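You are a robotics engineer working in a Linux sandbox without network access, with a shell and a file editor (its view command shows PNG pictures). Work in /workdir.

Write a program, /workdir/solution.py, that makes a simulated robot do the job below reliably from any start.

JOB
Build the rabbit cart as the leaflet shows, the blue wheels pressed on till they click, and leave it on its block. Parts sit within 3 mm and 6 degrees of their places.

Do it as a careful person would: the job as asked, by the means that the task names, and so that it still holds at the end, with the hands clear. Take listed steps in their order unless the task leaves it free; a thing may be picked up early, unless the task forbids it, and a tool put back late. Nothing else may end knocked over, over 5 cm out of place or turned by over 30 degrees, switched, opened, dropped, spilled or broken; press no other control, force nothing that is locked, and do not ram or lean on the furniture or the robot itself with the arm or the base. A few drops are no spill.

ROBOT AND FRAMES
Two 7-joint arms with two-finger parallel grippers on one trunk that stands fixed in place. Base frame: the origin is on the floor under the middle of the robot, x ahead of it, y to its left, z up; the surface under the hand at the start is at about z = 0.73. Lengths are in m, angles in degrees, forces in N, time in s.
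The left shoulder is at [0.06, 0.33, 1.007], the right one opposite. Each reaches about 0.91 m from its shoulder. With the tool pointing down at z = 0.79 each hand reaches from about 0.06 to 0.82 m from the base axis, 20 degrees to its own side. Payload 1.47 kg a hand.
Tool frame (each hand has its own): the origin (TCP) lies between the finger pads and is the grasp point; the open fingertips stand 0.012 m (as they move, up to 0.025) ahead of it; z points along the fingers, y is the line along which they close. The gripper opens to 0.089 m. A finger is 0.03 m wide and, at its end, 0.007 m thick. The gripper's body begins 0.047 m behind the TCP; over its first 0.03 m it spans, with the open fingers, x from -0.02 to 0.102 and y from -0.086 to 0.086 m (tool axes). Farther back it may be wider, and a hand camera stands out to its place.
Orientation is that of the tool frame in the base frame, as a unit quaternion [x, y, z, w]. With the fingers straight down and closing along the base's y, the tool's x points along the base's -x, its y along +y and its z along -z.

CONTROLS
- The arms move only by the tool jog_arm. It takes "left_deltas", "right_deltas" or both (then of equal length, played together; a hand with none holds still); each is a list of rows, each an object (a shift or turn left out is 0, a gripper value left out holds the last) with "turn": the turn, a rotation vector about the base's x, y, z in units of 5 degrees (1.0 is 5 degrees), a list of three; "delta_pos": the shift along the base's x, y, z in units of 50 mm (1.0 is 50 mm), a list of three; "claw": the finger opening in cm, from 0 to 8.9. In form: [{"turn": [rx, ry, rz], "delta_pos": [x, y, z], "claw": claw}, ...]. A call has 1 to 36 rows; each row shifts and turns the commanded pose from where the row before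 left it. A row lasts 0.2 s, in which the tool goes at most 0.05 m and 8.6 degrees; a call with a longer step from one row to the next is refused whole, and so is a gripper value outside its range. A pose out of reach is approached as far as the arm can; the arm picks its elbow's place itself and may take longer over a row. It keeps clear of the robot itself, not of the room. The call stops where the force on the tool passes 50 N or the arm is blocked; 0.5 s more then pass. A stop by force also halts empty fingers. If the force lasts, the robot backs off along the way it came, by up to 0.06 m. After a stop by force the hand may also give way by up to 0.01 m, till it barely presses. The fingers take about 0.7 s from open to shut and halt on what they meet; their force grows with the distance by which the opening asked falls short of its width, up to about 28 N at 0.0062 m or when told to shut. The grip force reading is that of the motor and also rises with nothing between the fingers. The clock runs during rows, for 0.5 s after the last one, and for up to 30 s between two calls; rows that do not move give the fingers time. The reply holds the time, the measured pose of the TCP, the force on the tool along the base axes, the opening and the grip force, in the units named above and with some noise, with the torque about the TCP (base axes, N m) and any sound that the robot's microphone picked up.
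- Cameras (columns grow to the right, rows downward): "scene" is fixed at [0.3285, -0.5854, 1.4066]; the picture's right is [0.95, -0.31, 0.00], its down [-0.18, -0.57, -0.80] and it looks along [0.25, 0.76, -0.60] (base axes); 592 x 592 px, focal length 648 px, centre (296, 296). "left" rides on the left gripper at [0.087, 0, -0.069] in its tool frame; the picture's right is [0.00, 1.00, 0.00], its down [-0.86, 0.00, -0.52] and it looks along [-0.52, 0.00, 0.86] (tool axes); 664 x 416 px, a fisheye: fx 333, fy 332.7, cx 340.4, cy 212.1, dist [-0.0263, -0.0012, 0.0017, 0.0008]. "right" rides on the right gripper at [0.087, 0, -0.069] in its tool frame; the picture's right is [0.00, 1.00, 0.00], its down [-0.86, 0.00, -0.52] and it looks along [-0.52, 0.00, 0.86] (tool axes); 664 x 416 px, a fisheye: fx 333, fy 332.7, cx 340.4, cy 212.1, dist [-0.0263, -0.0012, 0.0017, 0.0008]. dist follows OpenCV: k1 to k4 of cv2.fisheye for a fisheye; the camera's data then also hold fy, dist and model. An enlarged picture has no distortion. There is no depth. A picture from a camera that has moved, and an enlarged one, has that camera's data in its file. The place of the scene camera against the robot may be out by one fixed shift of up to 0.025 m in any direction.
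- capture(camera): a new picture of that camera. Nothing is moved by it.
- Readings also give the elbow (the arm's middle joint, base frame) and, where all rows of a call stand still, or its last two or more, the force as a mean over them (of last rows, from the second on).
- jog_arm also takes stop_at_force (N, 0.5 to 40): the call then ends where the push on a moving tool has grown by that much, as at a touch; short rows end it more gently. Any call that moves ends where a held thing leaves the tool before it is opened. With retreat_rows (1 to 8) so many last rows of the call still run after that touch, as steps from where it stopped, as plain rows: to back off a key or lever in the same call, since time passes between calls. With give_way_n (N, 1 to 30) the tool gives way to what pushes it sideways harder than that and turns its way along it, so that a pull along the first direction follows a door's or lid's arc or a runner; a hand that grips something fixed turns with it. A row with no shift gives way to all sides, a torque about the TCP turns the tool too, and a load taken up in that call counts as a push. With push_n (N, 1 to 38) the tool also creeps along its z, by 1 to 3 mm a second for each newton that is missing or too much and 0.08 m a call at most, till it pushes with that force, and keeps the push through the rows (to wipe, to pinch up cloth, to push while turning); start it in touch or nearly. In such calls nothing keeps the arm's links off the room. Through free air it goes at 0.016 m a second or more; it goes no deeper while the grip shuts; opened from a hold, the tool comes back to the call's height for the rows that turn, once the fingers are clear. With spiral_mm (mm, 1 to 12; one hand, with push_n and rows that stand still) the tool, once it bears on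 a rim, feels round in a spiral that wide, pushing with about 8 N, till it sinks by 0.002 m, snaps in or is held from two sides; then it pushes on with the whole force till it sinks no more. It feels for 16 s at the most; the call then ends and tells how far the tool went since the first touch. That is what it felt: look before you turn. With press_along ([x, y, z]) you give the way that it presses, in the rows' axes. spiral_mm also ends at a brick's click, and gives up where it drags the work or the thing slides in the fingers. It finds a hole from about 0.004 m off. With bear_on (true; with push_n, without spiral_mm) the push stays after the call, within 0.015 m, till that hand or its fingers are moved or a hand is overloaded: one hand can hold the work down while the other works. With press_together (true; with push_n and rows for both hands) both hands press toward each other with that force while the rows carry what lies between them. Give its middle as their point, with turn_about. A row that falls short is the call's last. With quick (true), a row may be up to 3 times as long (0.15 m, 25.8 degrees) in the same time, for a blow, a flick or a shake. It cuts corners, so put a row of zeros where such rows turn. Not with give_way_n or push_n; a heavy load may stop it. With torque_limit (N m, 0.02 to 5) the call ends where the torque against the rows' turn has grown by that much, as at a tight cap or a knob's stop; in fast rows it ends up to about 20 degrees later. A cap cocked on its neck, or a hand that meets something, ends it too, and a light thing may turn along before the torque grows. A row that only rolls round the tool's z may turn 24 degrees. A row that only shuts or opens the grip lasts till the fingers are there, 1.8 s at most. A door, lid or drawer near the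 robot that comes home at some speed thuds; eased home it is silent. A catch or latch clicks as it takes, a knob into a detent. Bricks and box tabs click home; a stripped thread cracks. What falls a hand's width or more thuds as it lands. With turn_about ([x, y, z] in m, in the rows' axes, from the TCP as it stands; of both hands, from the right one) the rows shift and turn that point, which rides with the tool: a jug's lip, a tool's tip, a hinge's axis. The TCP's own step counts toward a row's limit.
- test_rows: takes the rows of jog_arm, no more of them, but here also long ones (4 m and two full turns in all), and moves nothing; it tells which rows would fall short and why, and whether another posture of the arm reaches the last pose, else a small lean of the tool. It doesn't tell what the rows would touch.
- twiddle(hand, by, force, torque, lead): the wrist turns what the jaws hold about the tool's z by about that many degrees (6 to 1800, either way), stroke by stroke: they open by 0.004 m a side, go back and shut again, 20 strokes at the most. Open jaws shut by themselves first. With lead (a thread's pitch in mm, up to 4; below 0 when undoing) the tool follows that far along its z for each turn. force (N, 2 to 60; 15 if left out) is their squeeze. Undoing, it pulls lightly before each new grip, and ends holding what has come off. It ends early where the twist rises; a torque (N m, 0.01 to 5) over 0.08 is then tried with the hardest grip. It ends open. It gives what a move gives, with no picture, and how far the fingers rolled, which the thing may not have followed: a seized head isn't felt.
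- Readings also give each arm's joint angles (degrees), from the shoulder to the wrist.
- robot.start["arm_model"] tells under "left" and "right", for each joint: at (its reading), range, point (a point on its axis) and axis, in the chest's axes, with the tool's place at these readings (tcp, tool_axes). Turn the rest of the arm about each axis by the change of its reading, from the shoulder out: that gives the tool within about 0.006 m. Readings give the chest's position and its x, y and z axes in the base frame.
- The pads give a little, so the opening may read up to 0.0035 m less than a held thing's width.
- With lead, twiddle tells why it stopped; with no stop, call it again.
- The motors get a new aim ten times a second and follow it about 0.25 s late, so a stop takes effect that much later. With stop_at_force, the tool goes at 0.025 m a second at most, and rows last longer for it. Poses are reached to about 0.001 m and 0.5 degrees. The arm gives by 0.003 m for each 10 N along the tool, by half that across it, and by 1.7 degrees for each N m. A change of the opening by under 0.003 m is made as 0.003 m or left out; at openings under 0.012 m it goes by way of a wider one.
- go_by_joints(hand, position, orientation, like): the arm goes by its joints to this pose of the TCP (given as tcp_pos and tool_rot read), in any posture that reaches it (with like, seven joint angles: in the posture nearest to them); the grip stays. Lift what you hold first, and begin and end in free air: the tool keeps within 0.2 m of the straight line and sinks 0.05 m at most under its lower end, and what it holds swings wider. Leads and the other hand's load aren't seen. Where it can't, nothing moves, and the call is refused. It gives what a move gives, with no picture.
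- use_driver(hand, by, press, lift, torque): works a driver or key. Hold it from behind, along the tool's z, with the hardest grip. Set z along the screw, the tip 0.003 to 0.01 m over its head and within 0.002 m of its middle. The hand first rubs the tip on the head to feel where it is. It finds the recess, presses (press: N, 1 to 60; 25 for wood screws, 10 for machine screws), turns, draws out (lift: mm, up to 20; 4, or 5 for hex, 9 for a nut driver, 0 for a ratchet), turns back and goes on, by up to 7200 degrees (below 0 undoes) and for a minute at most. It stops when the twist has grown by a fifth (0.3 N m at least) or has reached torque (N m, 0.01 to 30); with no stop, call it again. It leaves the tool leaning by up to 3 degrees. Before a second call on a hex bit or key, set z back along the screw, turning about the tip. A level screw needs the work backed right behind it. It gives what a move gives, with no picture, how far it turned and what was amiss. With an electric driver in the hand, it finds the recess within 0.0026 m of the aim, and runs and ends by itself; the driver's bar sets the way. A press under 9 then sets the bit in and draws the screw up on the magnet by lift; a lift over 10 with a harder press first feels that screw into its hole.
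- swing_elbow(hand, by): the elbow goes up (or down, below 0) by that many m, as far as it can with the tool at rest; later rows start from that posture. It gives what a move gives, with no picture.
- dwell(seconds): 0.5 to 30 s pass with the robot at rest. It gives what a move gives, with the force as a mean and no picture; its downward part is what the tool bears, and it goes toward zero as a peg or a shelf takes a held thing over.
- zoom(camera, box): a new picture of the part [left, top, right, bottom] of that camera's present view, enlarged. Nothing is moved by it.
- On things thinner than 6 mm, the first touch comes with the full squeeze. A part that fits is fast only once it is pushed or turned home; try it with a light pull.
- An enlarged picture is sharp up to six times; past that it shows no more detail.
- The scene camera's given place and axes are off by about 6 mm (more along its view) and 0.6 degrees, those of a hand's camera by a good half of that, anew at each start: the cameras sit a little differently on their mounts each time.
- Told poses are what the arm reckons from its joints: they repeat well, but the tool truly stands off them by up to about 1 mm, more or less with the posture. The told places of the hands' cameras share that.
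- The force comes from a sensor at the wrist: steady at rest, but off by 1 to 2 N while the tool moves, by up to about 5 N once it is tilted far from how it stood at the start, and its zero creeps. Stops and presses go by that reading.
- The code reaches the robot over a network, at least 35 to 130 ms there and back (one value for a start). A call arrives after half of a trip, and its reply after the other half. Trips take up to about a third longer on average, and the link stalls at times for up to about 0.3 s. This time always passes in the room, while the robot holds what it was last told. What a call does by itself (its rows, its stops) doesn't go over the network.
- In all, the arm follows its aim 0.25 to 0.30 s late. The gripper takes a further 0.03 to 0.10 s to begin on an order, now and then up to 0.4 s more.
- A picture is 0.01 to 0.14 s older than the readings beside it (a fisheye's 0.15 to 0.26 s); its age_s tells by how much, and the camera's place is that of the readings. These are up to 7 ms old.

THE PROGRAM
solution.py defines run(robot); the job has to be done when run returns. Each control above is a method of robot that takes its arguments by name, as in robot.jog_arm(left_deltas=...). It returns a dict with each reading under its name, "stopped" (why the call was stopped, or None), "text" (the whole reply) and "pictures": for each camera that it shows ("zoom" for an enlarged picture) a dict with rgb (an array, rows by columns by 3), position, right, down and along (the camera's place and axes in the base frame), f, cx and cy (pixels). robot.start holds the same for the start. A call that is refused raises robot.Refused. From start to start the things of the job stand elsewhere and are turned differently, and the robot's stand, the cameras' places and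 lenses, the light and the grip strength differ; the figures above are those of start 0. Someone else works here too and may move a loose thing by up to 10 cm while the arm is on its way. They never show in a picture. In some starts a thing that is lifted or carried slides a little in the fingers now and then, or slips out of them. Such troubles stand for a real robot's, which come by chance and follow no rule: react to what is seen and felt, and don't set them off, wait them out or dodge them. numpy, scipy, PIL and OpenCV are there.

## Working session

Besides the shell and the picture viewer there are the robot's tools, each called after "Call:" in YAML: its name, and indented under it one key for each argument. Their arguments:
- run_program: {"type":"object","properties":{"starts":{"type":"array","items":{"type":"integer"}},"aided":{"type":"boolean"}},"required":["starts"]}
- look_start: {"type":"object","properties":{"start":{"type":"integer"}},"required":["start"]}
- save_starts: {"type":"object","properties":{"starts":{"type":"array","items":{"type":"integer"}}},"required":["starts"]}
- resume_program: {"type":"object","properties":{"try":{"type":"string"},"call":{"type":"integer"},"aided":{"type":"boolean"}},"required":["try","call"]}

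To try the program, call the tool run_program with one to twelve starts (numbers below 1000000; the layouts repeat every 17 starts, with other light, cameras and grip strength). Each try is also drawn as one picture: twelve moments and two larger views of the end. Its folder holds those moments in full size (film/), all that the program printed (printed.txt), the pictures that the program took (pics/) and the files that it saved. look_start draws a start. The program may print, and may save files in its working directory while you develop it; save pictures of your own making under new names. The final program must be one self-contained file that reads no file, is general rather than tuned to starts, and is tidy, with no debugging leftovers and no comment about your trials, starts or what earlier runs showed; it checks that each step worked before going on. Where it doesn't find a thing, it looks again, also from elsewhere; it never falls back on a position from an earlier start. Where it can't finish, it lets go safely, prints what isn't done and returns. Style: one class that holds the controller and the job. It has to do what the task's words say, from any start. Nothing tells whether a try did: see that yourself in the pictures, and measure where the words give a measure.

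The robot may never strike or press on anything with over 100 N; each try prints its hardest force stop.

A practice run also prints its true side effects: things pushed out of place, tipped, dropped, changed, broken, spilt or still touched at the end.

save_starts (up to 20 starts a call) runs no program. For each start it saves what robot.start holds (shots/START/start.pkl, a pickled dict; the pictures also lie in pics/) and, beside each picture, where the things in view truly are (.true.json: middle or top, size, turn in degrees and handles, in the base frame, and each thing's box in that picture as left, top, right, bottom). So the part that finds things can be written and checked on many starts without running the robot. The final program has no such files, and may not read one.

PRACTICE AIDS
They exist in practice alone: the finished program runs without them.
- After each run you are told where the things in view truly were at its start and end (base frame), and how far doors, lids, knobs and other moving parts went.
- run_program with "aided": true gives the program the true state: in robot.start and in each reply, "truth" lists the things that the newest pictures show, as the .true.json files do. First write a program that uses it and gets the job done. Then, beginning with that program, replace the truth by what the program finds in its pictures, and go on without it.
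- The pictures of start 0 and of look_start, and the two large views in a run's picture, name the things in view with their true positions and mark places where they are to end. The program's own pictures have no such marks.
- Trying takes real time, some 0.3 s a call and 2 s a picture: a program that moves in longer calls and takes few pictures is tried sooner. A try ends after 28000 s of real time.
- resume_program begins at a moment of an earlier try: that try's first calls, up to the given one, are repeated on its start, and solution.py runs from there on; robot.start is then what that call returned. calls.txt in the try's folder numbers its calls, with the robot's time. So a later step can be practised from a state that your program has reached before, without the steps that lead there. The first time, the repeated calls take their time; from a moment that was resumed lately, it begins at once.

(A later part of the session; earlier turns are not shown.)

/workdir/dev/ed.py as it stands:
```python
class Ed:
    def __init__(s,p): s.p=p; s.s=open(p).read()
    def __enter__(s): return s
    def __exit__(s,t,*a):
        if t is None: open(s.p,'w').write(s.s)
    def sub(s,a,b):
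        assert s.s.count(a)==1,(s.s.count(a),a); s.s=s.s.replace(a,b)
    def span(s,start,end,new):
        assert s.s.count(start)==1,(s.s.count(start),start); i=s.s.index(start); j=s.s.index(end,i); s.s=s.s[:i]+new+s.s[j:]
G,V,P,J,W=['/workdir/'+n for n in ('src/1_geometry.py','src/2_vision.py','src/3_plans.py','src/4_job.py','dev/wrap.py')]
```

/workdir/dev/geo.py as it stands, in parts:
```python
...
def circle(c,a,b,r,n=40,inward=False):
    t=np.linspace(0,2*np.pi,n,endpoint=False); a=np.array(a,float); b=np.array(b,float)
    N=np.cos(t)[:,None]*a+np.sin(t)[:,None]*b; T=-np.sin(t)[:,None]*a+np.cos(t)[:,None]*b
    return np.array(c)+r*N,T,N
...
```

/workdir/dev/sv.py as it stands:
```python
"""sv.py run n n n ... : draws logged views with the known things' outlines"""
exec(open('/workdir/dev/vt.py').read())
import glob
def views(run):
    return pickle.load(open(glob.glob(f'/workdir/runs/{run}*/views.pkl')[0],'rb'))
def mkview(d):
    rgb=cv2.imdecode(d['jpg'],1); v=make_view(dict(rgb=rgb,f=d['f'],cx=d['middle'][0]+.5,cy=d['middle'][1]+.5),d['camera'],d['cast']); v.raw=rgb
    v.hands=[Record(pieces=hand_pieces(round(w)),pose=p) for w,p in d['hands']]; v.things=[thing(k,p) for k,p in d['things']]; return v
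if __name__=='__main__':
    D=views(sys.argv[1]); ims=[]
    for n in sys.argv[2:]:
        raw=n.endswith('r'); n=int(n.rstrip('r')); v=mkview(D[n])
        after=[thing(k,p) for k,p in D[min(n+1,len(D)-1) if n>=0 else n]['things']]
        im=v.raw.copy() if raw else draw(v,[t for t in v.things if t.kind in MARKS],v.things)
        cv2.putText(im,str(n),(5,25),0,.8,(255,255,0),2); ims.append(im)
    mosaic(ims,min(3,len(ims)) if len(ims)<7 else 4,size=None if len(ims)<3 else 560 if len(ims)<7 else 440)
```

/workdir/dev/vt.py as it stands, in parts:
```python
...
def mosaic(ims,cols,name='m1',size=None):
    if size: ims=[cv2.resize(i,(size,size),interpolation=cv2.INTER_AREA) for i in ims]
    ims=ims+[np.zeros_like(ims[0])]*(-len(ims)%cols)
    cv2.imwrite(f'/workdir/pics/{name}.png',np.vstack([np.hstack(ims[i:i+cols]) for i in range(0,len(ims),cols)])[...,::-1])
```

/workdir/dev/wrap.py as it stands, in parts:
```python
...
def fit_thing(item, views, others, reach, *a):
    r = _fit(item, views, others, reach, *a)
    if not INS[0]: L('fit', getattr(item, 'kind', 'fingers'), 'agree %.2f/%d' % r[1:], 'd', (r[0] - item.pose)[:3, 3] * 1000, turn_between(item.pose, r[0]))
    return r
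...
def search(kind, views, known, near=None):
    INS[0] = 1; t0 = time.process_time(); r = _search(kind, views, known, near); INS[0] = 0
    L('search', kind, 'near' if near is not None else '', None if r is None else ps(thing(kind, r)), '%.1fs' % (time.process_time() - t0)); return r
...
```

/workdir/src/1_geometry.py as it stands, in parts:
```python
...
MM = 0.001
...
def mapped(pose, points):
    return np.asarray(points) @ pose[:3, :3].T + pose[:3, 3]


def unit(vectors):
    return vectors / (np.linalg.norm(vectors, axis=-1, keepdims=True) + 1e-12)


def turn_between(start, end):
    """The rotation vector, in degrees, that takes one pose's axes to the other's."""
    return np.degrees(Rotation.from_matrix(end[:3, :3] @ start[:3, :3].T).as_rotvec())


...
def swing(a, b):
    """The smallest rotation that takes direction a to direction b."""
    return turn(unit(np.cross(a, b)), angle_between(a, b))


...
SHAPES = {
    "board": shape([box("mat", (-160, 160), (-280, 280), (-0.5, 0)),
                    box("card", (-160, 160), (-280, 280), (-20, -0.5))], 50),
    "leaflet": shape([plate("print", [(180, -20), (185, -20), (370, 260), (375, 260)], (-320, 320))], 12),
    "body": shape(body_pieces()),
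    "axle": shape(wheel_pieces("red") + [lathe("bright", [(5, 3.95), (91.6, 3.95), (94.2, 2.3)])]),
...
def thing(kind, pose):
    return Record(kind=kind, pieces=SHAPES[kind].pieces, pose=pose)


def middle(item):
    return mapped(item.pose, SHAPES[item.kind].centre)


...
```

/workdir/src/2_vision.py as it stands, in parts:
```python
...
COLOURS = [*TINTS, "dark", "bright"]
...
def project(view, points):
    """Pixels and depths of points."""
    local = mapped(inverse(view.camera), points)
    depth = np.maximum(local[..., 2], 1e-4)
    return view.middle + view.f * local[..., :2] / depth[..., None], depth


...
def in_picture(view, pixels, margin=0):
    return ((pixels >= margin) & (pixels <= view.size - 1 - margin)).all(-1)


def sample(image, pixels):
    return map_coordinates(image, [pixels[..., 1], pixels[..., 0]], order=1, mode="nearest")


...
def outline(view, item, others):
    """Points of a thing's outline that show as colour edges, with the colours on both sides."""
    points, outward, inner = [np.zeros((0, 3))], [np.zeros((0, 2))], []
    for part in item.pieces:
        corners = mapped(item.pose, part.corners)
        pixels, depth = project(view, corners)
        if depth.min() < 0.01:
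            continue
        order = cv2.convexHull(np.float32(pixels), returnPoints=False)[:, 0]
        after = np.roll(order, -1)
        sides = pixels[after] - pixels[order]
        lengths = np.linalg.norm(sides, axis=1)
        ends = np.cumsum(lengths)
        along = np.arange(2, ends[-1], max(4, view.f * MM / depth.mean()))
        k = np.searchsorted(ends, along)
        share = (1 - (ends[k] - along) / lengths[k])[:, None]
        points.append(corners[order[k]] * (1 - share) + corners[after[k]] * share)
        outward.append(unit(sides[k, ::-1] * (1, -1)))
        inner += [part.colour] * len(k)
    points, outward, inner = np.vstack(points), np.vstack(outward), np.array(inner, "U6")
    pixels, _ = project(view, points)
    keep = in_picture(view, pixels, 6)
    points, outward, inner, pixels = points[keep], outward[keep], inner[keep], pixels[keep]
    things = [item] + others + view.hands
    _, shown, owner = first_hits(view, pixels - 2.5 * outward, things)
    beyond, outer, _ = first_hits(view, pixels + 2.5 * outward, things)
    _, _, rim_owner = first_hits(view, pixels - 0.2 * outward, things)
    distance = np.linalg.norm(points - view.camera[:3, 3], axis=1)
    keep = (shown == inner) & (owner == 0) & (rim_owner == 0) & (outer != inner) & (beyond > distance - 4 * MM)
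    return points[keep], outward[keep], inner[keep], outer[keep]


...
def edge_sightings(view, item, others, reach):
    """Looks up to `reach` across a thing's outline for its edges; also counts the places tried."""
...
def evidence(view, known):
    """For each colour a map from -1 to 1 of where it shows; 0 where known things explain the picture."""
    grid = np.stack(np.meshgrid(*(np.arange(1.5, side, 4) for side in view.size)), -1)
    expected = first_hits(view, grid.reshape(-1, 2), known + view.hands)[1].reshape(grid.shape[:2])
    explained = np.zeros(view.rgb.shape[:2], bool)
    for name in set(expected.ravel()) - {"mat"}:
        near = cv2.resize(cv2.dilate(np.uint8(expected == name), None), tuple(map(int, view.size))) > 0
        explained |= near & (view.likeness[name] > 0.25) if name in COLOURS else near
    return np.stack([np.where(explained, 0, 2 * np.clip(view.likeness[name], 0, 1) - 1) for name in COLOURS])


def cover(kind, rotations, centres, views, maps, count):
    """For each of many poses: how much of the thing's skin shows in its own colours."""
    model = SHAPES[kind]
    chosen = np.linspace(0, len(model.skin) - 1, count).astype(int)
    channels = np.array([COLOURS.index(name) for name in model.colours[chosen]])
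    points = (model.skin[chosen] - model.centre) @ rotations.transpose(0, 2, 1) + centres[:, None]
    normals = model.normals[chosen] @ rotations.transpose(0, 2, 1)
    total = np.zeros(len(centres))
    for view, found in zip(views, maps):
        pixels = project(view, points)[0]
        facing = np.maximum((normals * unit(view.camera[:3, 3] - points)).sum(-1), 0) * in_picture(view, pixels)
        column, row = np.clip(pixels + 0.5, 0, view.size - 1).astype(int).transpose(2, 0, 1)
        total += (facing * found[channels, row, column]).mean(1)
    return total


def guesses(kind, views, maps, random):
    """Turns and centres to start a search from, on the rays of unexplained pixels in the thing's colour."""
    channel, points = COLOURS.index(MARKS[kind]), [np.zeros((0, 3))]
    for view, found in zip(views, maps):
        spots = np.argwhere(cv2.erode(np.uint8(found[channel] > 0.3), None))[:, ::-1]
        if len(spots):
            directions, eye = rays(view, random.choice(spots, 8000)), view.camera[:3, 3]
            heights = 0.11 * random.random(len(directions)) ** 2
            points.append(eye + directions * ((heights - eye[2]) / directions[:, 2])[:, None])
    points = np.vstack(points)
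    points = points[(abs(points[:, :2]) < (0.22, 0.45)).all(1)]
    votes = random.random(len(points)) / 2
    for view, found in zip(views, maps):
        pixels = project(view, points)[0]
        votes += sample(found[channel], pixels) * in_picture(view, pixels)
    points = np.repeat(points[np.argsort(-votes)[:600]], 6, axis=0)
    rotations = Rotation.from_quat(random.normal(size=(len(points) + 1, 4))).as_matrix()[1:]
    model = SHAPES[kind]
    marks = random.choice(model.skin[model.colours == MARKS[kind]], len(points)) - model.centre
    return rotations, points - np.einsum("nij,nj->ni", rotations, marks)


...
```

```bash
cd /workdir && python dev/sv.py 023_start19 9 11 11r; for r in runs/023_* runs/022_* runs/021_*; do echo $r $(grep -E "=plan axle" $r/log.txt | sed -E 's/.*cost ([0-9.]+).*-> (.*\)).*/\1\2/' | head -4); done
```

```text
runs/023_start11 1.0(h-90 l-40,0) 1.0(h-90 l-40,0) 1.0(h-90 l-40,0)
runs/023_start12
runs/023_start13 1.0(h-90 l-40,0) 1.0(h-90 l-40,0) 1.0(h-90 l-40,-0)
runs/023_start14 1.0(h-90 l-40,0) 1.0(h-90 l-40,0) 1.1(h-91 l-40,1)
runs/023_start15 1.0(h-90 l-40,-0) 1.0(h-90 l-40,-0) 1.0(h-90 l-40,0)
runs/023_start16 1.0(h-90 l-40,-0) 1.0(h-90 l-40,-0) 1.0(h-90 l-40,-0)
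runs/023_start19 5.1(h-94 l-20,-19) 5.1(h-94 l-20,-19) 5.1(h-94 l-20,-19) 6.5(h-94 l-20,-19)
runs/023_start27 1.0(h-90 l-40,-0) 1.0(h-90 l-40,-0) 1.0(h-90 l-40,0)
runs/023_start4 1.0(h-90 l-40,0) 1.0(h-90 l-40,0) 1.0(h-90 l-40,0)
runs/023_start5 1.0(h-90 l-40,-0) 1.0(h-90 l-40,-0) 1.0(h-90 l-40,0)
runs/023_start7 1.0(h-90 l-40,0) 1.0(h-90 l-40,0) 1.0(h-90 l-40,0)
runs/023_start9 1.0(h-90 l-40,-0) 1.0(h-90 l-40,-0) 1.0(h-90 l-40,0)
runs/022_start1 1.0(h-90 l-40,-0) 1.0(h-90 l-40,-0) 1.0(h-90 l-40,-0)
runs/022_start10 1.0(h-90 l-40,-0) 1.0(h-90 l-40,-0) 1.0(h-90 l-40,0)
runs/022_start12 1.0(h-90 l-40,-0) 1.0(h-90 l-40,-0) 1.0(h-90 l-40,0)
runs/022_start14 1.0(h-90 l-40,-0) 1.0(h-90 l-40,-0) 1.0(h-90 l-40,0)
runs/022_start3 1.0(h-90 l-40,-0) 1.0(h-90 l-40,-0) 1.0(h-90 l-40,0)
runs/022_start6 3.1(h-94 l-20,-19) 3.1(h-94 l-20,-19) 1.0(h-90 l-40,0)
runs/021_start1
runs/021_start2 3.1(h-94 l-20,-19) 3.1(h-94 l-20,-19) 1.0(h-90 l-40,0)
runs/021_start8 1.0(h-90 l-40,0) 1.0(h-90 l-40,0) 1.0(h-90 l-40,-0)
```

View /workdir/pics/m1.png

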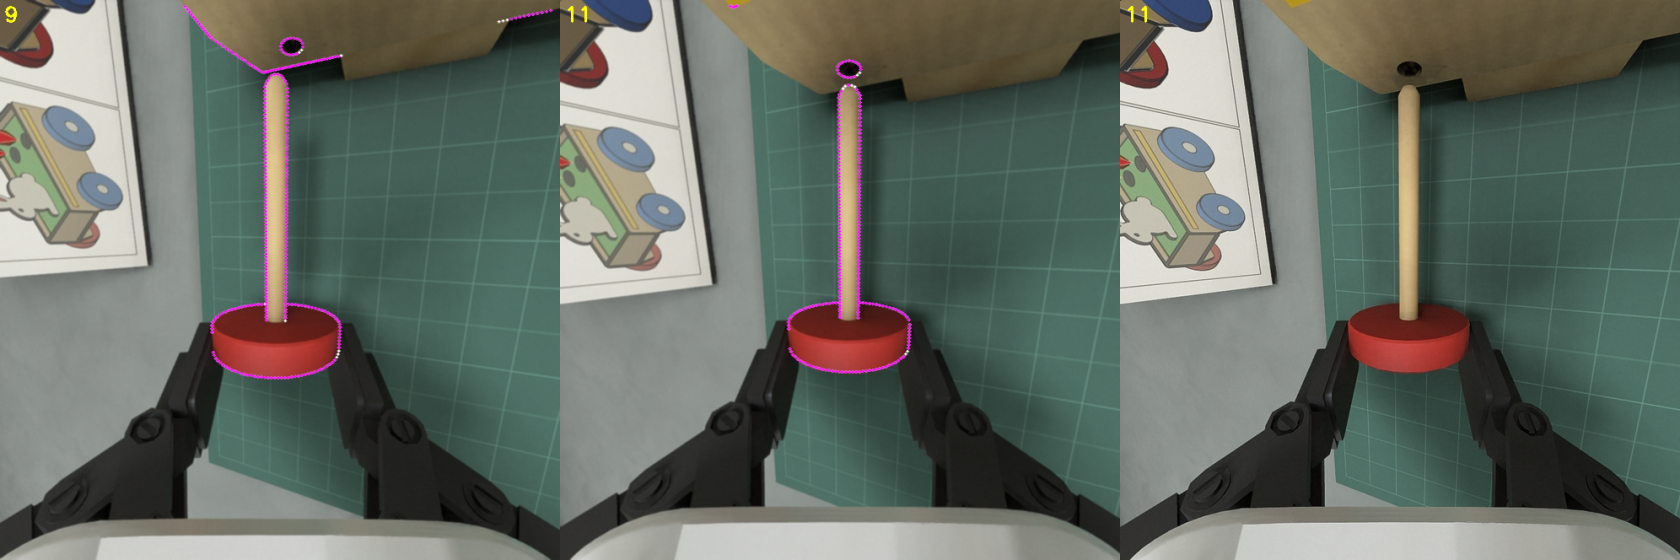

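```bash
cd /workdir && for r in runs/023_* runs/022_* runs/021_*; do echo $r $(grep -E "^        body" $r/log.txt | sed -n '1p;$p' | awk -F'[][]' '{printf "[%s] ", $2}') presses: $(grep -c "=press" $r/log.txt) axle: $(awk '/insert the (rear|front) axle/{f=1} /let_go/{f=0} f' $r/log.txt | grep -c "=feel False") wheel: $(awk '/insert the (rear|front) blue/{f=1} /let_go/{f=0} f' $r/log.txt | grep -c "=feel False") carrot: $(awk '/insert the (first|second)/{f=1} /let_go/{f=0} f' $r/log.txt | grep -c "=feel False") $(tail -1 $r/printed.txt); done; awk '/mount_wheel the front/{f=1} /fit_part the rabbit/{f=0} f' runs/023_start13/log.txt | grep -E "both|HEARD|fit body|=watch_entry" | cut -c1-170 | tail -32
```

```text
runs/023_start11 [45.4 0.3 -0.2] [47.3 0.1 -0.3] presses: 2 axle: 0 wheel: 0 carrot: 0 clock 639.8 cpu 141 wall 1218 looks 141
runs/023_start12 presses: 0 axle: 0 wheel: 0 carrot: 0
runs/023_start13 [45.2 0.1 -0.2] [45. -0.2 -0.2] presses: 2 axle: 0 wheel: 0 carrot: 0 clock 459.6 cpu 77 wall 836 looks 85
runs/023_start14 [45.2 0.2 -0.2] [44.4 0.6 -0.2] presses: 2 axle: 0 wheel: 0 carrot: 0 clock 486.4 cpu 81 wall 908 looks 89
runs/023_start15 [45.2 0.1 -0.2] [45.3 0.6 -0.3] presses: 2 axle: 0 wheel: 1 carrot: 0 clock 512.1 cpu 96 wall 989 looks 112
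runs/023_start16 [45.4 0.1 -0.2] [ 0.8 198.6 -7.4] presses: 2 axle: 0 wheel: 0 carrot: 0 clock 1029.0 cpu 291 wall 1937 looks 252
runs/023_start19 [45.2 0.1 -0.2] [45.5 0.4 -0.3] presses: 2 axle: 0 wheel: 1 carrot: 0 clock 747.6 cpu 137 wall 1362 looks 125
runs/023_start27 [45.4 0.1 -0.2] [46.4 0.3 -0.2] presses: 2 axle: 0 wheel: 1 carrot: 0 clock 466.5 cpu 81 wall 881 looks 91
runs/023_start4 [45.2 0.2 -0.2] [45.5 -0.1 -0.2] presses: 2 axle: 0 wheel: 1 carrot: 0 clock 498.5 cpu 85 wall 959 looks 99
runs/023_start5 [45.2 0.2 -0.2] [44.7 -0.3 -0.2] presses: 2 axle: 0 wheel: 0 carrot: 0 clock 475.6 cpu 78 wall 899 looks 84
runs/023_start7 [45.3 0.1 -0.2] [46.1 0.5 -0.3] presses: 2 axle: 0 wheel: 0 carrot: 0 clock 500.8 cpu 82 wall 930 looks 87
runs/023_start9 [45.1 0.2 -0.2] [45.2 -0.2 -0.2] presses: 2 axle: 1 wheel: 0 carrot: 0 clock 466.7 cpu 80 wall 906 looks 90
runs/022_start1 [45.3 0.1 -0.2] [47.1 0.7 -0.3] presses: 2 axle: 0 wheel: 0 carrot: 0 clock 495.7 cpu 96 wall 924 looks 94
runs/022_start10 [45.2 0.1 -0.2] [46.6 -0.2 -0.3] presses: 2 axle: 0 wheel: 1 carrot: 7 clock 781.6 cpu 146 wall 1367 looks 144
runs/022_start12 [45.2 0.1 -0.2] [ 1.1 204.3 -5.5] presses: 2 axle: 0 wheel: 1 carrot: 0 clock 739.0 cpu 162 wall 1139 looks 89
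runs/022_start14 [45.2 0.1 -0.2] [45.9 0.3 -0.2] presses: 1 axle: 0 wheel: 1 carrot: 0 clock 1095.0 cpu 336 wall 1678 looks 106
runs/022_start3 [45.4 0.1 -0.2] [45.9 0.4 -0.2] presses: 2 axle: 0 wheel: 0 carrot: 0 clock 478.1 cpu 82 wall 809 looks 74
runs/022_start6 [45.3 0.2 -0.2] [45.1 0.2 -0.2] presses: 2 axle: 0 wheel: 1 carrot: 0 clock 570.9 cpu 106 wall 1055 looks 97
runs/021_start1 presses: 0 axle: 0 wheel: 0 carrot: 0 clock 103.7 cpu 14 wall 125 looks 26
runs/021_start2 [45.2 0.1 -0.2] [43.2 0.2 -0.2] presses: 2 axle: 0 wheel: 0 carrot: 0 clock 586.8 cpu 111 wall 885 looks 91
runs/021_start8 [45.2 0.1 -0.2] [44.4 0.6 -0.2] presses: 2 axle: 0 wheel: 0 carrot: 0 clock 544.3 cpu 118 wall 788 looks 96
 266.2   =watch_entry {'gap': 28.0, 'miss': 13.65, 'angle': 0.21} grip [ 9.9  0.2 17.2] [54.  -0.3 19.2] body [45.9  0.3  0.8] z[-0.9  0.3 57.3] x[57.3 -0.   0.9] 0.9s
 270.4     fit body agree 0.88/747 d [-1.   0.5 -0.7] [ 0.3  1.  -0.2]
 270.4     fit body agree 0.98/409 d [ 0.5 -0.5  0.4] [-0.4 -0.5  0.2]
 270.4    =watch_entry {'gap': 15.1, 'miss': 0.18, 'angle': 0.5} grip [10.   0.3 17.3] [54.  -0.2 19. ] body [45.4  0.3  0.4] z[-0.4  0.4 57.3] x[57.3  0.   0.4] 0.8s
 273.1    fit body agree 0.87/747 d [-0.5  0.4 -0.3] [ 0.4  0.5 -0.2]
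 273.1    fit body agree 0.97/637 d [ 0.1 -0.1  0.1] [-0.  -0.1  0. ]
 273.1   =watch_entry {'gap': 1.04, 'miss': 0.75, 'angle': 0.14} grip [10.   0.3 17.3] [54.  -0.2 19. ] body [45.   0.7  0.2] z[ 0.   0.  57.3] x[57.3 -0.1 -0. ] 1.0s
 286.1   fit body agree 0.97/475 d [-0.2  0.4 -0.3] [0.4 0.  0.1]
 290.5   both [ 1.3 79.4 37.1] [0.7 1.4 0.5] [  0.8 -79.8  36.1] [-0.  -1.   0.4]
 291.7   both [ 2.  78.9 37.2] [0.8 4.2 0.5] [  1.3 -79.8  36.1] [-0.4 -3.5  0.5]
 292.9   both [ 2.3 79.  37.4] [0.5 6.7 0.9] [  1.9 -79.7  36.1] [-0.7 -5.9  2.1]
 294.1   both [ 2.3 78.8 37.7] [0.9 7.2 0.8] [  1.7 -79.7  36. ] [ 0.1 -6.2  1.9]
 295.2   both [ 2.2 78.7 37.1] [ 0.5 10.8  1. ] [  1.6 -79.5  35.8] [ -1.4 -10.5   3.2]
 296.4   both [ 1.8 78.7 37.5] [ 0.7 11.7  1.2] [  1.5 -79.3  35.4] [ -0.9 -11.5   2.7]
 297.6   both [ 2.3 78.6 37.4] [ 0.7 13.9  1.2] [  1.1 -79.2  34.9] [ -0.9 -12.2   2.9]
 298.8   both [ 2.  78.6 36.7] [ 0.8 14.9  1.1] [  1.  -79.2  34.9] [ -0.8 -14.5   2.5]
 300.0   both [ 3.  78.1 37.9] [ 0.5 18.8  1.4] [  1.5 -79.4  35.4] [ -1.2 -17.3   2.4]
 301.2   both [ 1.6 77.9 37.8] [ 0.6 19.6  1.5] [  1.9 -79.3  35.2] [ -1.5 -19.5   2.8]
 302.4   HEARD snap
 302.4   both [ 1.8 78.3 36.5] [ 1.  21.   0.9] [  1.2 -78.5  35.2] [  0.1 -20.2   1.9]
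 303.6   both [ 0.9 78.2 37.6] [ 1.  19.2  0.8] [  0.2 -78.4  35.6] [  0.4 -18.6   1.7]
 304.7   both [ 0.4 78.6 37.6] [ 1.  16.5  0.8] [ -0.3 -78.3  36.2] [ -0.3 -15.8   1.5]
 305.9   both [-0.3 78.8 37.7] [ 1.2 13.1  0.7] [ -0.7 -78.2  36.1] [  0.2 -12.8   1.5]
 307.1   both [-0.7 78.9 37.2] [1.6 9.5 0.6] [ -1.2 -78.5  36.1] [ 0.2 -9.5  1.3]
 308.3   both [-0.3 78.8 37. ] [0.9 7.9 1. ] [ -1.1 -78.1  35.6] [-0.5 -7.7  2. ]
 309.5   both [-0.1 79.  37.3] [0.9 4.6 0.7] [ -0.7 -78.4  36.1] [-0.4 -3.7  1.6]
 310.7   both [ 0.8 79.2 37.3] [0.8 3.5 0.7] [ -0.2 -78.4  35.6] [-0.9 -2.8  1.5]
 311.9   both [ 2.  78.8 37.4] [0.5 4.5 0.6] [  0.6 -78.8  35.2] [-0.7 -3.1  1.6]
 313.0   both [ 0.6 78.8 37.2] [0.9 2.9 0.4] [  0.4 -78.9  35. ] [-0.1 -2.3  0. ]
 314.6   both [ 0.8 94.3 36.9] [0.9 0.2 0.4] [  0.6 -93.8  34.7] [ 0.   0.4 -0.2]
 314.6  fit body agree 0.94/615 d [ 0.7 -0.5  0.2] [-0.3 -0.  -0.1]
 314.6  fit body agree 0.98/578 d [-0.1  0.1 -0.2] [ 0.2 -0.   0. ]
```

```bash
cd /workdir && cat > /tmp/e.py <<'E'
exec(open('/workdir/dev/ed.py').read())
with Ed(V) as e:
    e.span('        corners = mapped(item.pose, part.corners)\n        pixels, depth = project(view, corners)', '    points, outward, inner = np.vstack(points)', '''        corners = mapped(item.pose, part.corners)
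        local = (corners - eye) @ swing(Z, mapped(item.pose, part.centre) - eye)
        if local[:, 2].min() < 0.01:
            continue
        rim = corners[cv2.convexHull(np.float32(local[:, :2] / local[:, 2:]), returnPoints=False)[:, 0]]
        sides = np.roll(rim, -1, axis=0) - rim
        lengths = np.linalg.norm(np.cross(sides, unit(rim + sides / 2 - eye)), axis=1)
        ends = np.cumsum(lengths)
        spacing = max(4 * local[:, 2].mean() / view.f, MM)
        along = np.arange(spacing / 2, ends[-1], spacing)
        k = np.searchsorted(ends, along)
        points.append(rim[k] + sides[k] * (1 - (ends[k] - along) / lengths[k])[:, None])
        tangents.append(unit(sides[k]))
        inner += [part.colour] * len(k)
''')
    e.sub('''    points, outward, inner = [np.zeros((0, 3))], [np.zeros((0, 2))], []
''','''    eye = view.camera[:3, 3]
    points, tangents, inner = [np.zeros((0, 3))], [np.zeros((0, 3))], []
''')
    e.sub('''    points, outward, inner = np.vstack(points), np.vstack(outward), np.array(inner, "U6")
    pixels, _ = project(view, points)
''','''    points, inner = np.vstack(points), np.array(inner, "U6")
    pixels, _ = project(view, points)
    outward = unit(project(view, points + 0.1 * MM * np.vstack(tangents))[0] - pixels)[:, ::-1] * (1, -1)
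''')
    e.sub('distance = np.linalg.norm(points - view.camera[:3, 3], axis=1)','distance = np.linalg.norm(points - eye, axis=1)')
    e.sub('''    return np.stack([np.where(explained, 0, 2 * np.clip(view.likeness[name], 0, 1) - 1) for name in COLOURS])''',
          '''    return np.array([~explained * (2 * np.clip(view.likeness[name], 0, 1) - 1) for name in COLOURS], np.float16)''')
    e.sub('''    model = SHAPES[kind]
    chosen = np.linspace''','''    if len(centres) * count > 100000:
        halves = zip(np.array_split(rotations, 2), np.array_split(centres, 2))
        return np.concatenate([cover(kind, *half, views, maps, count) for half in halves])
    model = SHAPES[kind]
    chosen = np.linspace''')
    e.sub("votes += sample(found[channel], pixels)","votes += sample(np.float32(found[channel]), pixels)")
E
cp -r src /tmp/src_023; python /tmp/e.py; cat dev/vt.py | head -30; cat > /tmp/b.py <<'E'
exec(open('/workdir/dev/sv.py').read().split("if __name__")[0])
import resource
def rss(): return resource.getrusage(resource.RUSAGE_SELF).ru_maxrss//1024
D=views('023_start19'); print(rss())
for n in (9,10,11):
    v=mkview(D[n]); b=[t for t in v.things if t.kind=='body'][0]; o=[t for t in v.things if t is not b]
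    r=fit_thing(b,[v],o,3*MM,1.5*MM,3); print(n,r[1:],(r[0]-b.pose)[:3,3]*1000,turn_between(b.pose,r[0]))
V=[mkview(D[n]) for n in (4,5,6,7)]; print(rss())
known=[thing('board',np.eye(4)),thing('leaflet',np.eye(4))]
for k in ('body','axle','axle','wheel','wheel','carrot','carrot','rabbit'):
    t0=time.time(); p=search(k,V,known); known.append(thing(k,p)); print(k,p[:3,3]*1000,fit_thing(known[-1],V,known[:-1],2*MM,MM,2)[1:],'%.1fs'%(time.time()-t0),rss())
E
python /tmp/b.py
```

```text
import pickle,time,sys
exec(''.join(open(f'/workdir/src/{n}').read() for n in ('1_geometry.py','2_vision.py','3_plans.py','4_job.py')))
np.set_printoptions(precision=2,suppress=True,linewidth=220)
def layout(B0=(.045,0)):
    b=np.array([*B0,0]); T=[thing('body',frame(origin=b))]
    for k,p,R in [('axle',(-.15,.249,.0257),turn(X,90)),('axle',(-.15,.104,.0257),turn(X,90)),('wheel',(-.15,-.061,.0257),turn(X,-90)),('wheel',(-.15,-.126,.0257),turn(X,-90)),('rabbit',(-.15,-.195,0),np.eye(3)),('carrot',(-.06,-.24,0),np.eye(3)),('carrot',(.015,-.24,0),np.eye(3))]:
        T.append(thing(k,frame(R,b+p)))
    F=[thing('board',np.eye(4))]+[thing(t.kind+' holder',frame(origin=t.pose[:3,3]*[1,1,0])) for t in T]
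    return T,F
def load(run,B=None,quiet=True):
    log=pickle.load(open(f'/workdir/runs/{run}/log.pkl','rb'))
    if log[-1]['tag']=='B': B=log.pop()['B']
    W=frame(origin=-np.array([B[0]-.045,B[1],.75])); V={}; E={}
    for e in log:
        h=e['cam']
        if h=='scene' or e['pic'].get('model'): continue
        tools={k:W@frame(Rotation.from_quat(e['read'][k+'_tool_rot']).as_matrix(),e['read'][k+'_tcp_pos']) for k in HANDS}
        told=W@camera_of(e['pic']); T=tools[h]
        v=make_view(e['pic'],T@E.get(h,np.eye(4))@inverse(T)@told,np.zeros(2)); v.raw=e['pic']['rgb']; v.tool=T; v.width=e['read'][h+'_width']; v.hand=h
        v.hands=[Record(pieces=hand_pieces(round(e['read'][k+'_width']*1000)),pose=tools[k]) for k in HANDS]
        t0=time.time()
        if h not in E and e['pic']['f']<300: fit_camera(v,lambda v,r:edge_sightings(v,thing('board',np.eye(4)),[],r),[.015,.008,.004,.002],.005,.5)
        a=fit_camera(v,grid_sightings,[.004,.002,.001] if h in E or e['pic']['f']<300 else [.009,.004,.002,.001],.002 if h in E else .005,.3)
        if a: E[h]=inverse(T)@v.camera@inverse(told)@T
        D=inverse(T)@v.camera@inverse(told)@T
        if not quiet: print('%-8s'%e['tag'],'cast',v.cast,a,'dt',1000*T[:3,:3].T@(v.camera-told)[:3,3],'dr',turn_between(np.eye(4),D),'%.2fs'%(time.time()-t0))
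        v.ok=a; V[e['tag']]=v
    return V
PAL={'mat':(0,90,70),'green':(0,255,0),'red':(255,0,0),'orange':(255,140,0),'blue':(0,60,255),'card':(170,130,70),'yellow':(255,255,0),'grey':(128,128,128)}
def classes(v): return sum(m[...,None]*np.array(PAL[k]) for k,m in v.likeness.items() if k in PAL).astype(np.uint8)
153
9 (np.float64(0.9384615384615385), 65) [ 0.02 -0.26 -0.01] [-0.23  0.16 -0.07]
10 (np.float64(0.925), 80) [ 0.09  0.24 -0.02] [ 0.29 -0.18  0.07]
11 (np.float64(0.9041095890410958), 73) [ 0.02 -0.27  0.07] [-0.13  0.06  0.14]
304
body [45.28  0.05 -0.22] (np.float64(0.7797001153402537), 867) 5.4s 336
axle [-104.77  104.23   25.65] (np.float64(0.8702702702702703), 185) 3.4s 340
axle [-104.94  249.14   25.46] (np.float64(0.8783068783068783), 189) 3.3s 340
wheel [-104.75  -60.82   25.57] (np.float64(0.7410714285714286), 112) 4.3s 340
wheel [-104.8  -125.84   25.57] (np.float64(0.7821782178217822), 101) 4.5s 340
carrot [  60.24 -239.84    0.08] (np.float64(0.6973684210526315), 76) 4.5s 340
carrot [ -14.71 -240.15    0.02] (np.float64(0.6818181818181818), 66) 4.5s 340
rabbit [-105.13 -194.54   -0.18] (np.float64(0.5765765765765766), 222) 6.0s 340
```

```bash
cd /workdir && cat > /tmp/b.py <<'E'
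exec(open('/workdir/dev/sv.py').read().split("if __name__")[0])
import sys
for run in ('023_start19','023_start13','023_start5','023_start27','023_start7'):
  D=views(run); V=[mkview(D[n]) for n in (4,5,6,7)]; T=mkview(D[8]).things
  W=[mkview(D[n]) for n in range(len(D)-4,len(D))]; U=W[-1].things
  for ver in ('/tmp/src_023','/workdir/src'):
    exec(open(ver+'/2_vision.py').read())
    print(run,ver[-4:],*['%s %.2f/%d'%(t.kind[:3],*fit_thing(t,VV,[o for o in TT if o is not t],2*MM,MM,2)[1:]) for VV,TT in ((V,T),(W,U)) for t in TT if t.kind in MARKS])
E
python /tmp/b.py
```

```text
023_start19 _023 bod 0.82/1237 axl 0.95/218 axl 0.98/178 whe 0.96/114 whe 0.97/104 car 0.86/64 car 0.83/52 rab 0.65/222 bod 0.78/926 axl 0.95/117 whe 0.98/115 whe 1.00/111 car 0.95/62 car 0.97/63 rab 0.70/287 axl 1.00/112
023_start19 /src bod 0.83/817 axl 0.96/158 axl 0.97/160 whe 0.95/83 whe 0.96/81 car 0.89/56 car 0.79/47 rab 0.64/194 bod 0.80/593 axl 0.96/76 whe 0.99/77 whe 1.00/83 car 0.94/35 car 0.97/34 rab 0.68/176 axl 1.00/83
023_start13 _023 bod 0.82/1266 axl 0.97/214 axl 0.98/178 whe 0.98/116 whe 0.92/105 car 0.94/68 car 0.86/57 rab 0.67/232 bod 0.81/934 axl 0.97/113 axl 1.00/107 whe 0.99/121 whe 1.00/114 car 0.94/67 car 0.95/65 rab 0.67/276
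023_start13 /src bod 0.84/833 axl 0.97/152 axl 0.96/156 whe 0.96/85 whe 0.92/83 car 0.82/56 car 0.78/51 rab 0.66/190 bod 0.82/606 axl 1.00/73 axl 1.00/81 whe 0.99/79 whe 1.00/85 car 0.92/37 car 0.97/36 rab 0.66/166
023_start5 _023 bod 0.83/1257 axl 0.95/210 axl 0.95/175 whe 0.95/113 whe 0.90/103 car 0.88/66 car 0.83/52 rab 0.65/226 bod 0.81/934 axl 0.98/114 axl 1.00/109 whe 0.97/116 whe 1.00/111 car 0.98/66 car 0.95/64 rab 0.66/284
023_start5 /src bod 0.84/825 axl 0.94/157 axl 0.94/161 whe 0.95/84 whe 0.95/84 car 0.91/56 car 0.76/46 rab 0.65/198 bod 0.81/597 axl 0.99/74 axl 1.00/81 whe 0.96/76 whe 1.00/84 car 1.00/37 car 1.00/34 rab 0.69/169
023_start27 _023 bod 0.83/1270 axl 0.96/219 axl 0.98/185 whe 0.96/114 whe 0.92/104 car 0.86/65 car 0.80/54 rab 0.66/223 bod 0.79/937 axl 0.92/118 axl 1.00/113 whe 0.99/119 whe 1.00/113 car 0.97/66 car 0.92/65 rab 0.67/287
023_start27 /src bod 0.85/832 axl 0.94/157 axl 0.97/159 whe 0.98/83 whe 0.94/81 car 0.83/54 car 0.82/49 rab 0.68/192 bod 0.80/595 axl 0.95/77 axl 1.00/83 whe 0.97/79 whe 1.00/85 car 0.97/35 car 0.94/35 rab 0.72/169
023_start7 _023 bod 0.84/1257 axl 0.96/213 axl 0.98/180 whe 0.96/113 whe 0.94/103 car 0.91/68 car 0.85/55 rab 0.65/221 bod 0.79/936 axl 0.95/112 axl 1.00/109 whe 0.97/114 whe 1.00/111 car 0.97/65 car 0.97/64 rab 0.62/282
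023_start7 /src bod 0.86/837 axl 0.94/154 axl 0.98/162 whe 0.96/82 whe 0.94/83 car 0.95/57 car 0.79/48 rab 0.65/190 bod 0.79/601 axl 0.96/74 axl 1.00/83 whe 0.99/77 whe 1.00/83 car 0.94/36 car 0.97/36 rab 0.62/174
```

```bash
cd /workdir && sed -i 's|spacing = max(4 \* local|spacing = max(3 * local|' src/2_vision.py && sed -n 30,60p dev/vt.py && cat > /tmp/a.py <<'E'
exec(open('/workdir/dev/sv.py').read().split("if __name__")[0])
def crop(v,t,size=.06,pts=True):
    p,_=project(v,middle(t))
    if not in_picture(v,p,10): return None
    a=int(v.f*size/project(v,middle(t))[1]); x,y=p.astype(int); S=420
    im=cv2.resize(cv2.copyMakeBorder(v.raw,400,400,400,400,0)[y+400-a:y+400+a,x+400-a:x+400+a],(S,S),interpolation=cv2.INTER_CUBIC)
    if pts:
        o=[u for u in v.things if u.kind!=t.kind]
        P=outline(v,t,o)[0]; seen,_=edge_sightings(v,t,o,.7*MM)
        ok=seen[abs((seen[:,:3]*seen[:,3:6]).sum(1)-seen[:,6])<2*seen[:,7]+.15*MM][:,:3]
        for c in P:
            good=len(ok) and np.linalg.norm(ok-c,axis=1).min()<1e-6
            q=(project(v,c)[0]-(x-a,y-a)+.5)*S/2/a; cv2.circle(im,tuple(q.astype(int).tolist()),1,(0,255,255) if good else (255,0,0),-1)
    return im
if __name__=='__main__':
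    D=views('023_start7'); ims=[]
    for ns in ((4,5,6,7),range(len(D)-4,len(D))):
        V=[mkview(D[n]) for n in ns]; T=mkview(D[min(ns[-1]+1,len(D)-1)]).things; t=[t for t in T if t.kind=='rabbit'][0]
        for v in V: v.things=T
        t.pose=fit_thing(t,V,[o for o in T if o is not t],2*MM,MM,2)[0]
        ims+=[crop(v,t) for v in V]
    ims=[i for i in ims if i is not None]; mosaic(ims,4)
E
cp /tmp/a.py dev/cr.py; python /tmp/a.py
```

```text
def classes(v): return sum(m[...,None]*np.array(PAL[k]) for k,m in v.likeness.items() if k in PAL).astype(np.uint8)
def draw(v,items,others,im=None):
    im=np.clip(v.rgb,0,255).astype(np.uint8) if im is None else im
    for it in items:
        o=[x for x in others if x is not it]
        P=outline(v,it,o)[0]; seen,_=edge_sightings(v,it,o,.0007)
        good=seen[abs((seen[:,:3]*seen[:,3:6]).sum(1)-seen[:,6])<2*seen[:,7]+.00015,:3]
        for Q,c in ((P,(255,255,255)),(good,(255,0,255))):
            for u in project(v,Q)[0]: cv2.circle(im,(int(u[0]*16),int(u[1]*16)),18,c,-1,cv2.LINE_AA,4)
    return im
def mosaic(ims,cols,name='m1',size=None):
    if size: ims=[cv2.resize(i,(size,size),interpolation=cv2.INTER_AREA) for i in ims]
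    ims=ims+[np.zeros_like(ims[0])]*(-len(ims)%cols)
    cv2.imwrite(f'/workdir/pics/{name}.png',np.vstack([np.hstack(ims[i:i+cols]) for i in range(0,len(ims),cols)])[...,::-1])
```

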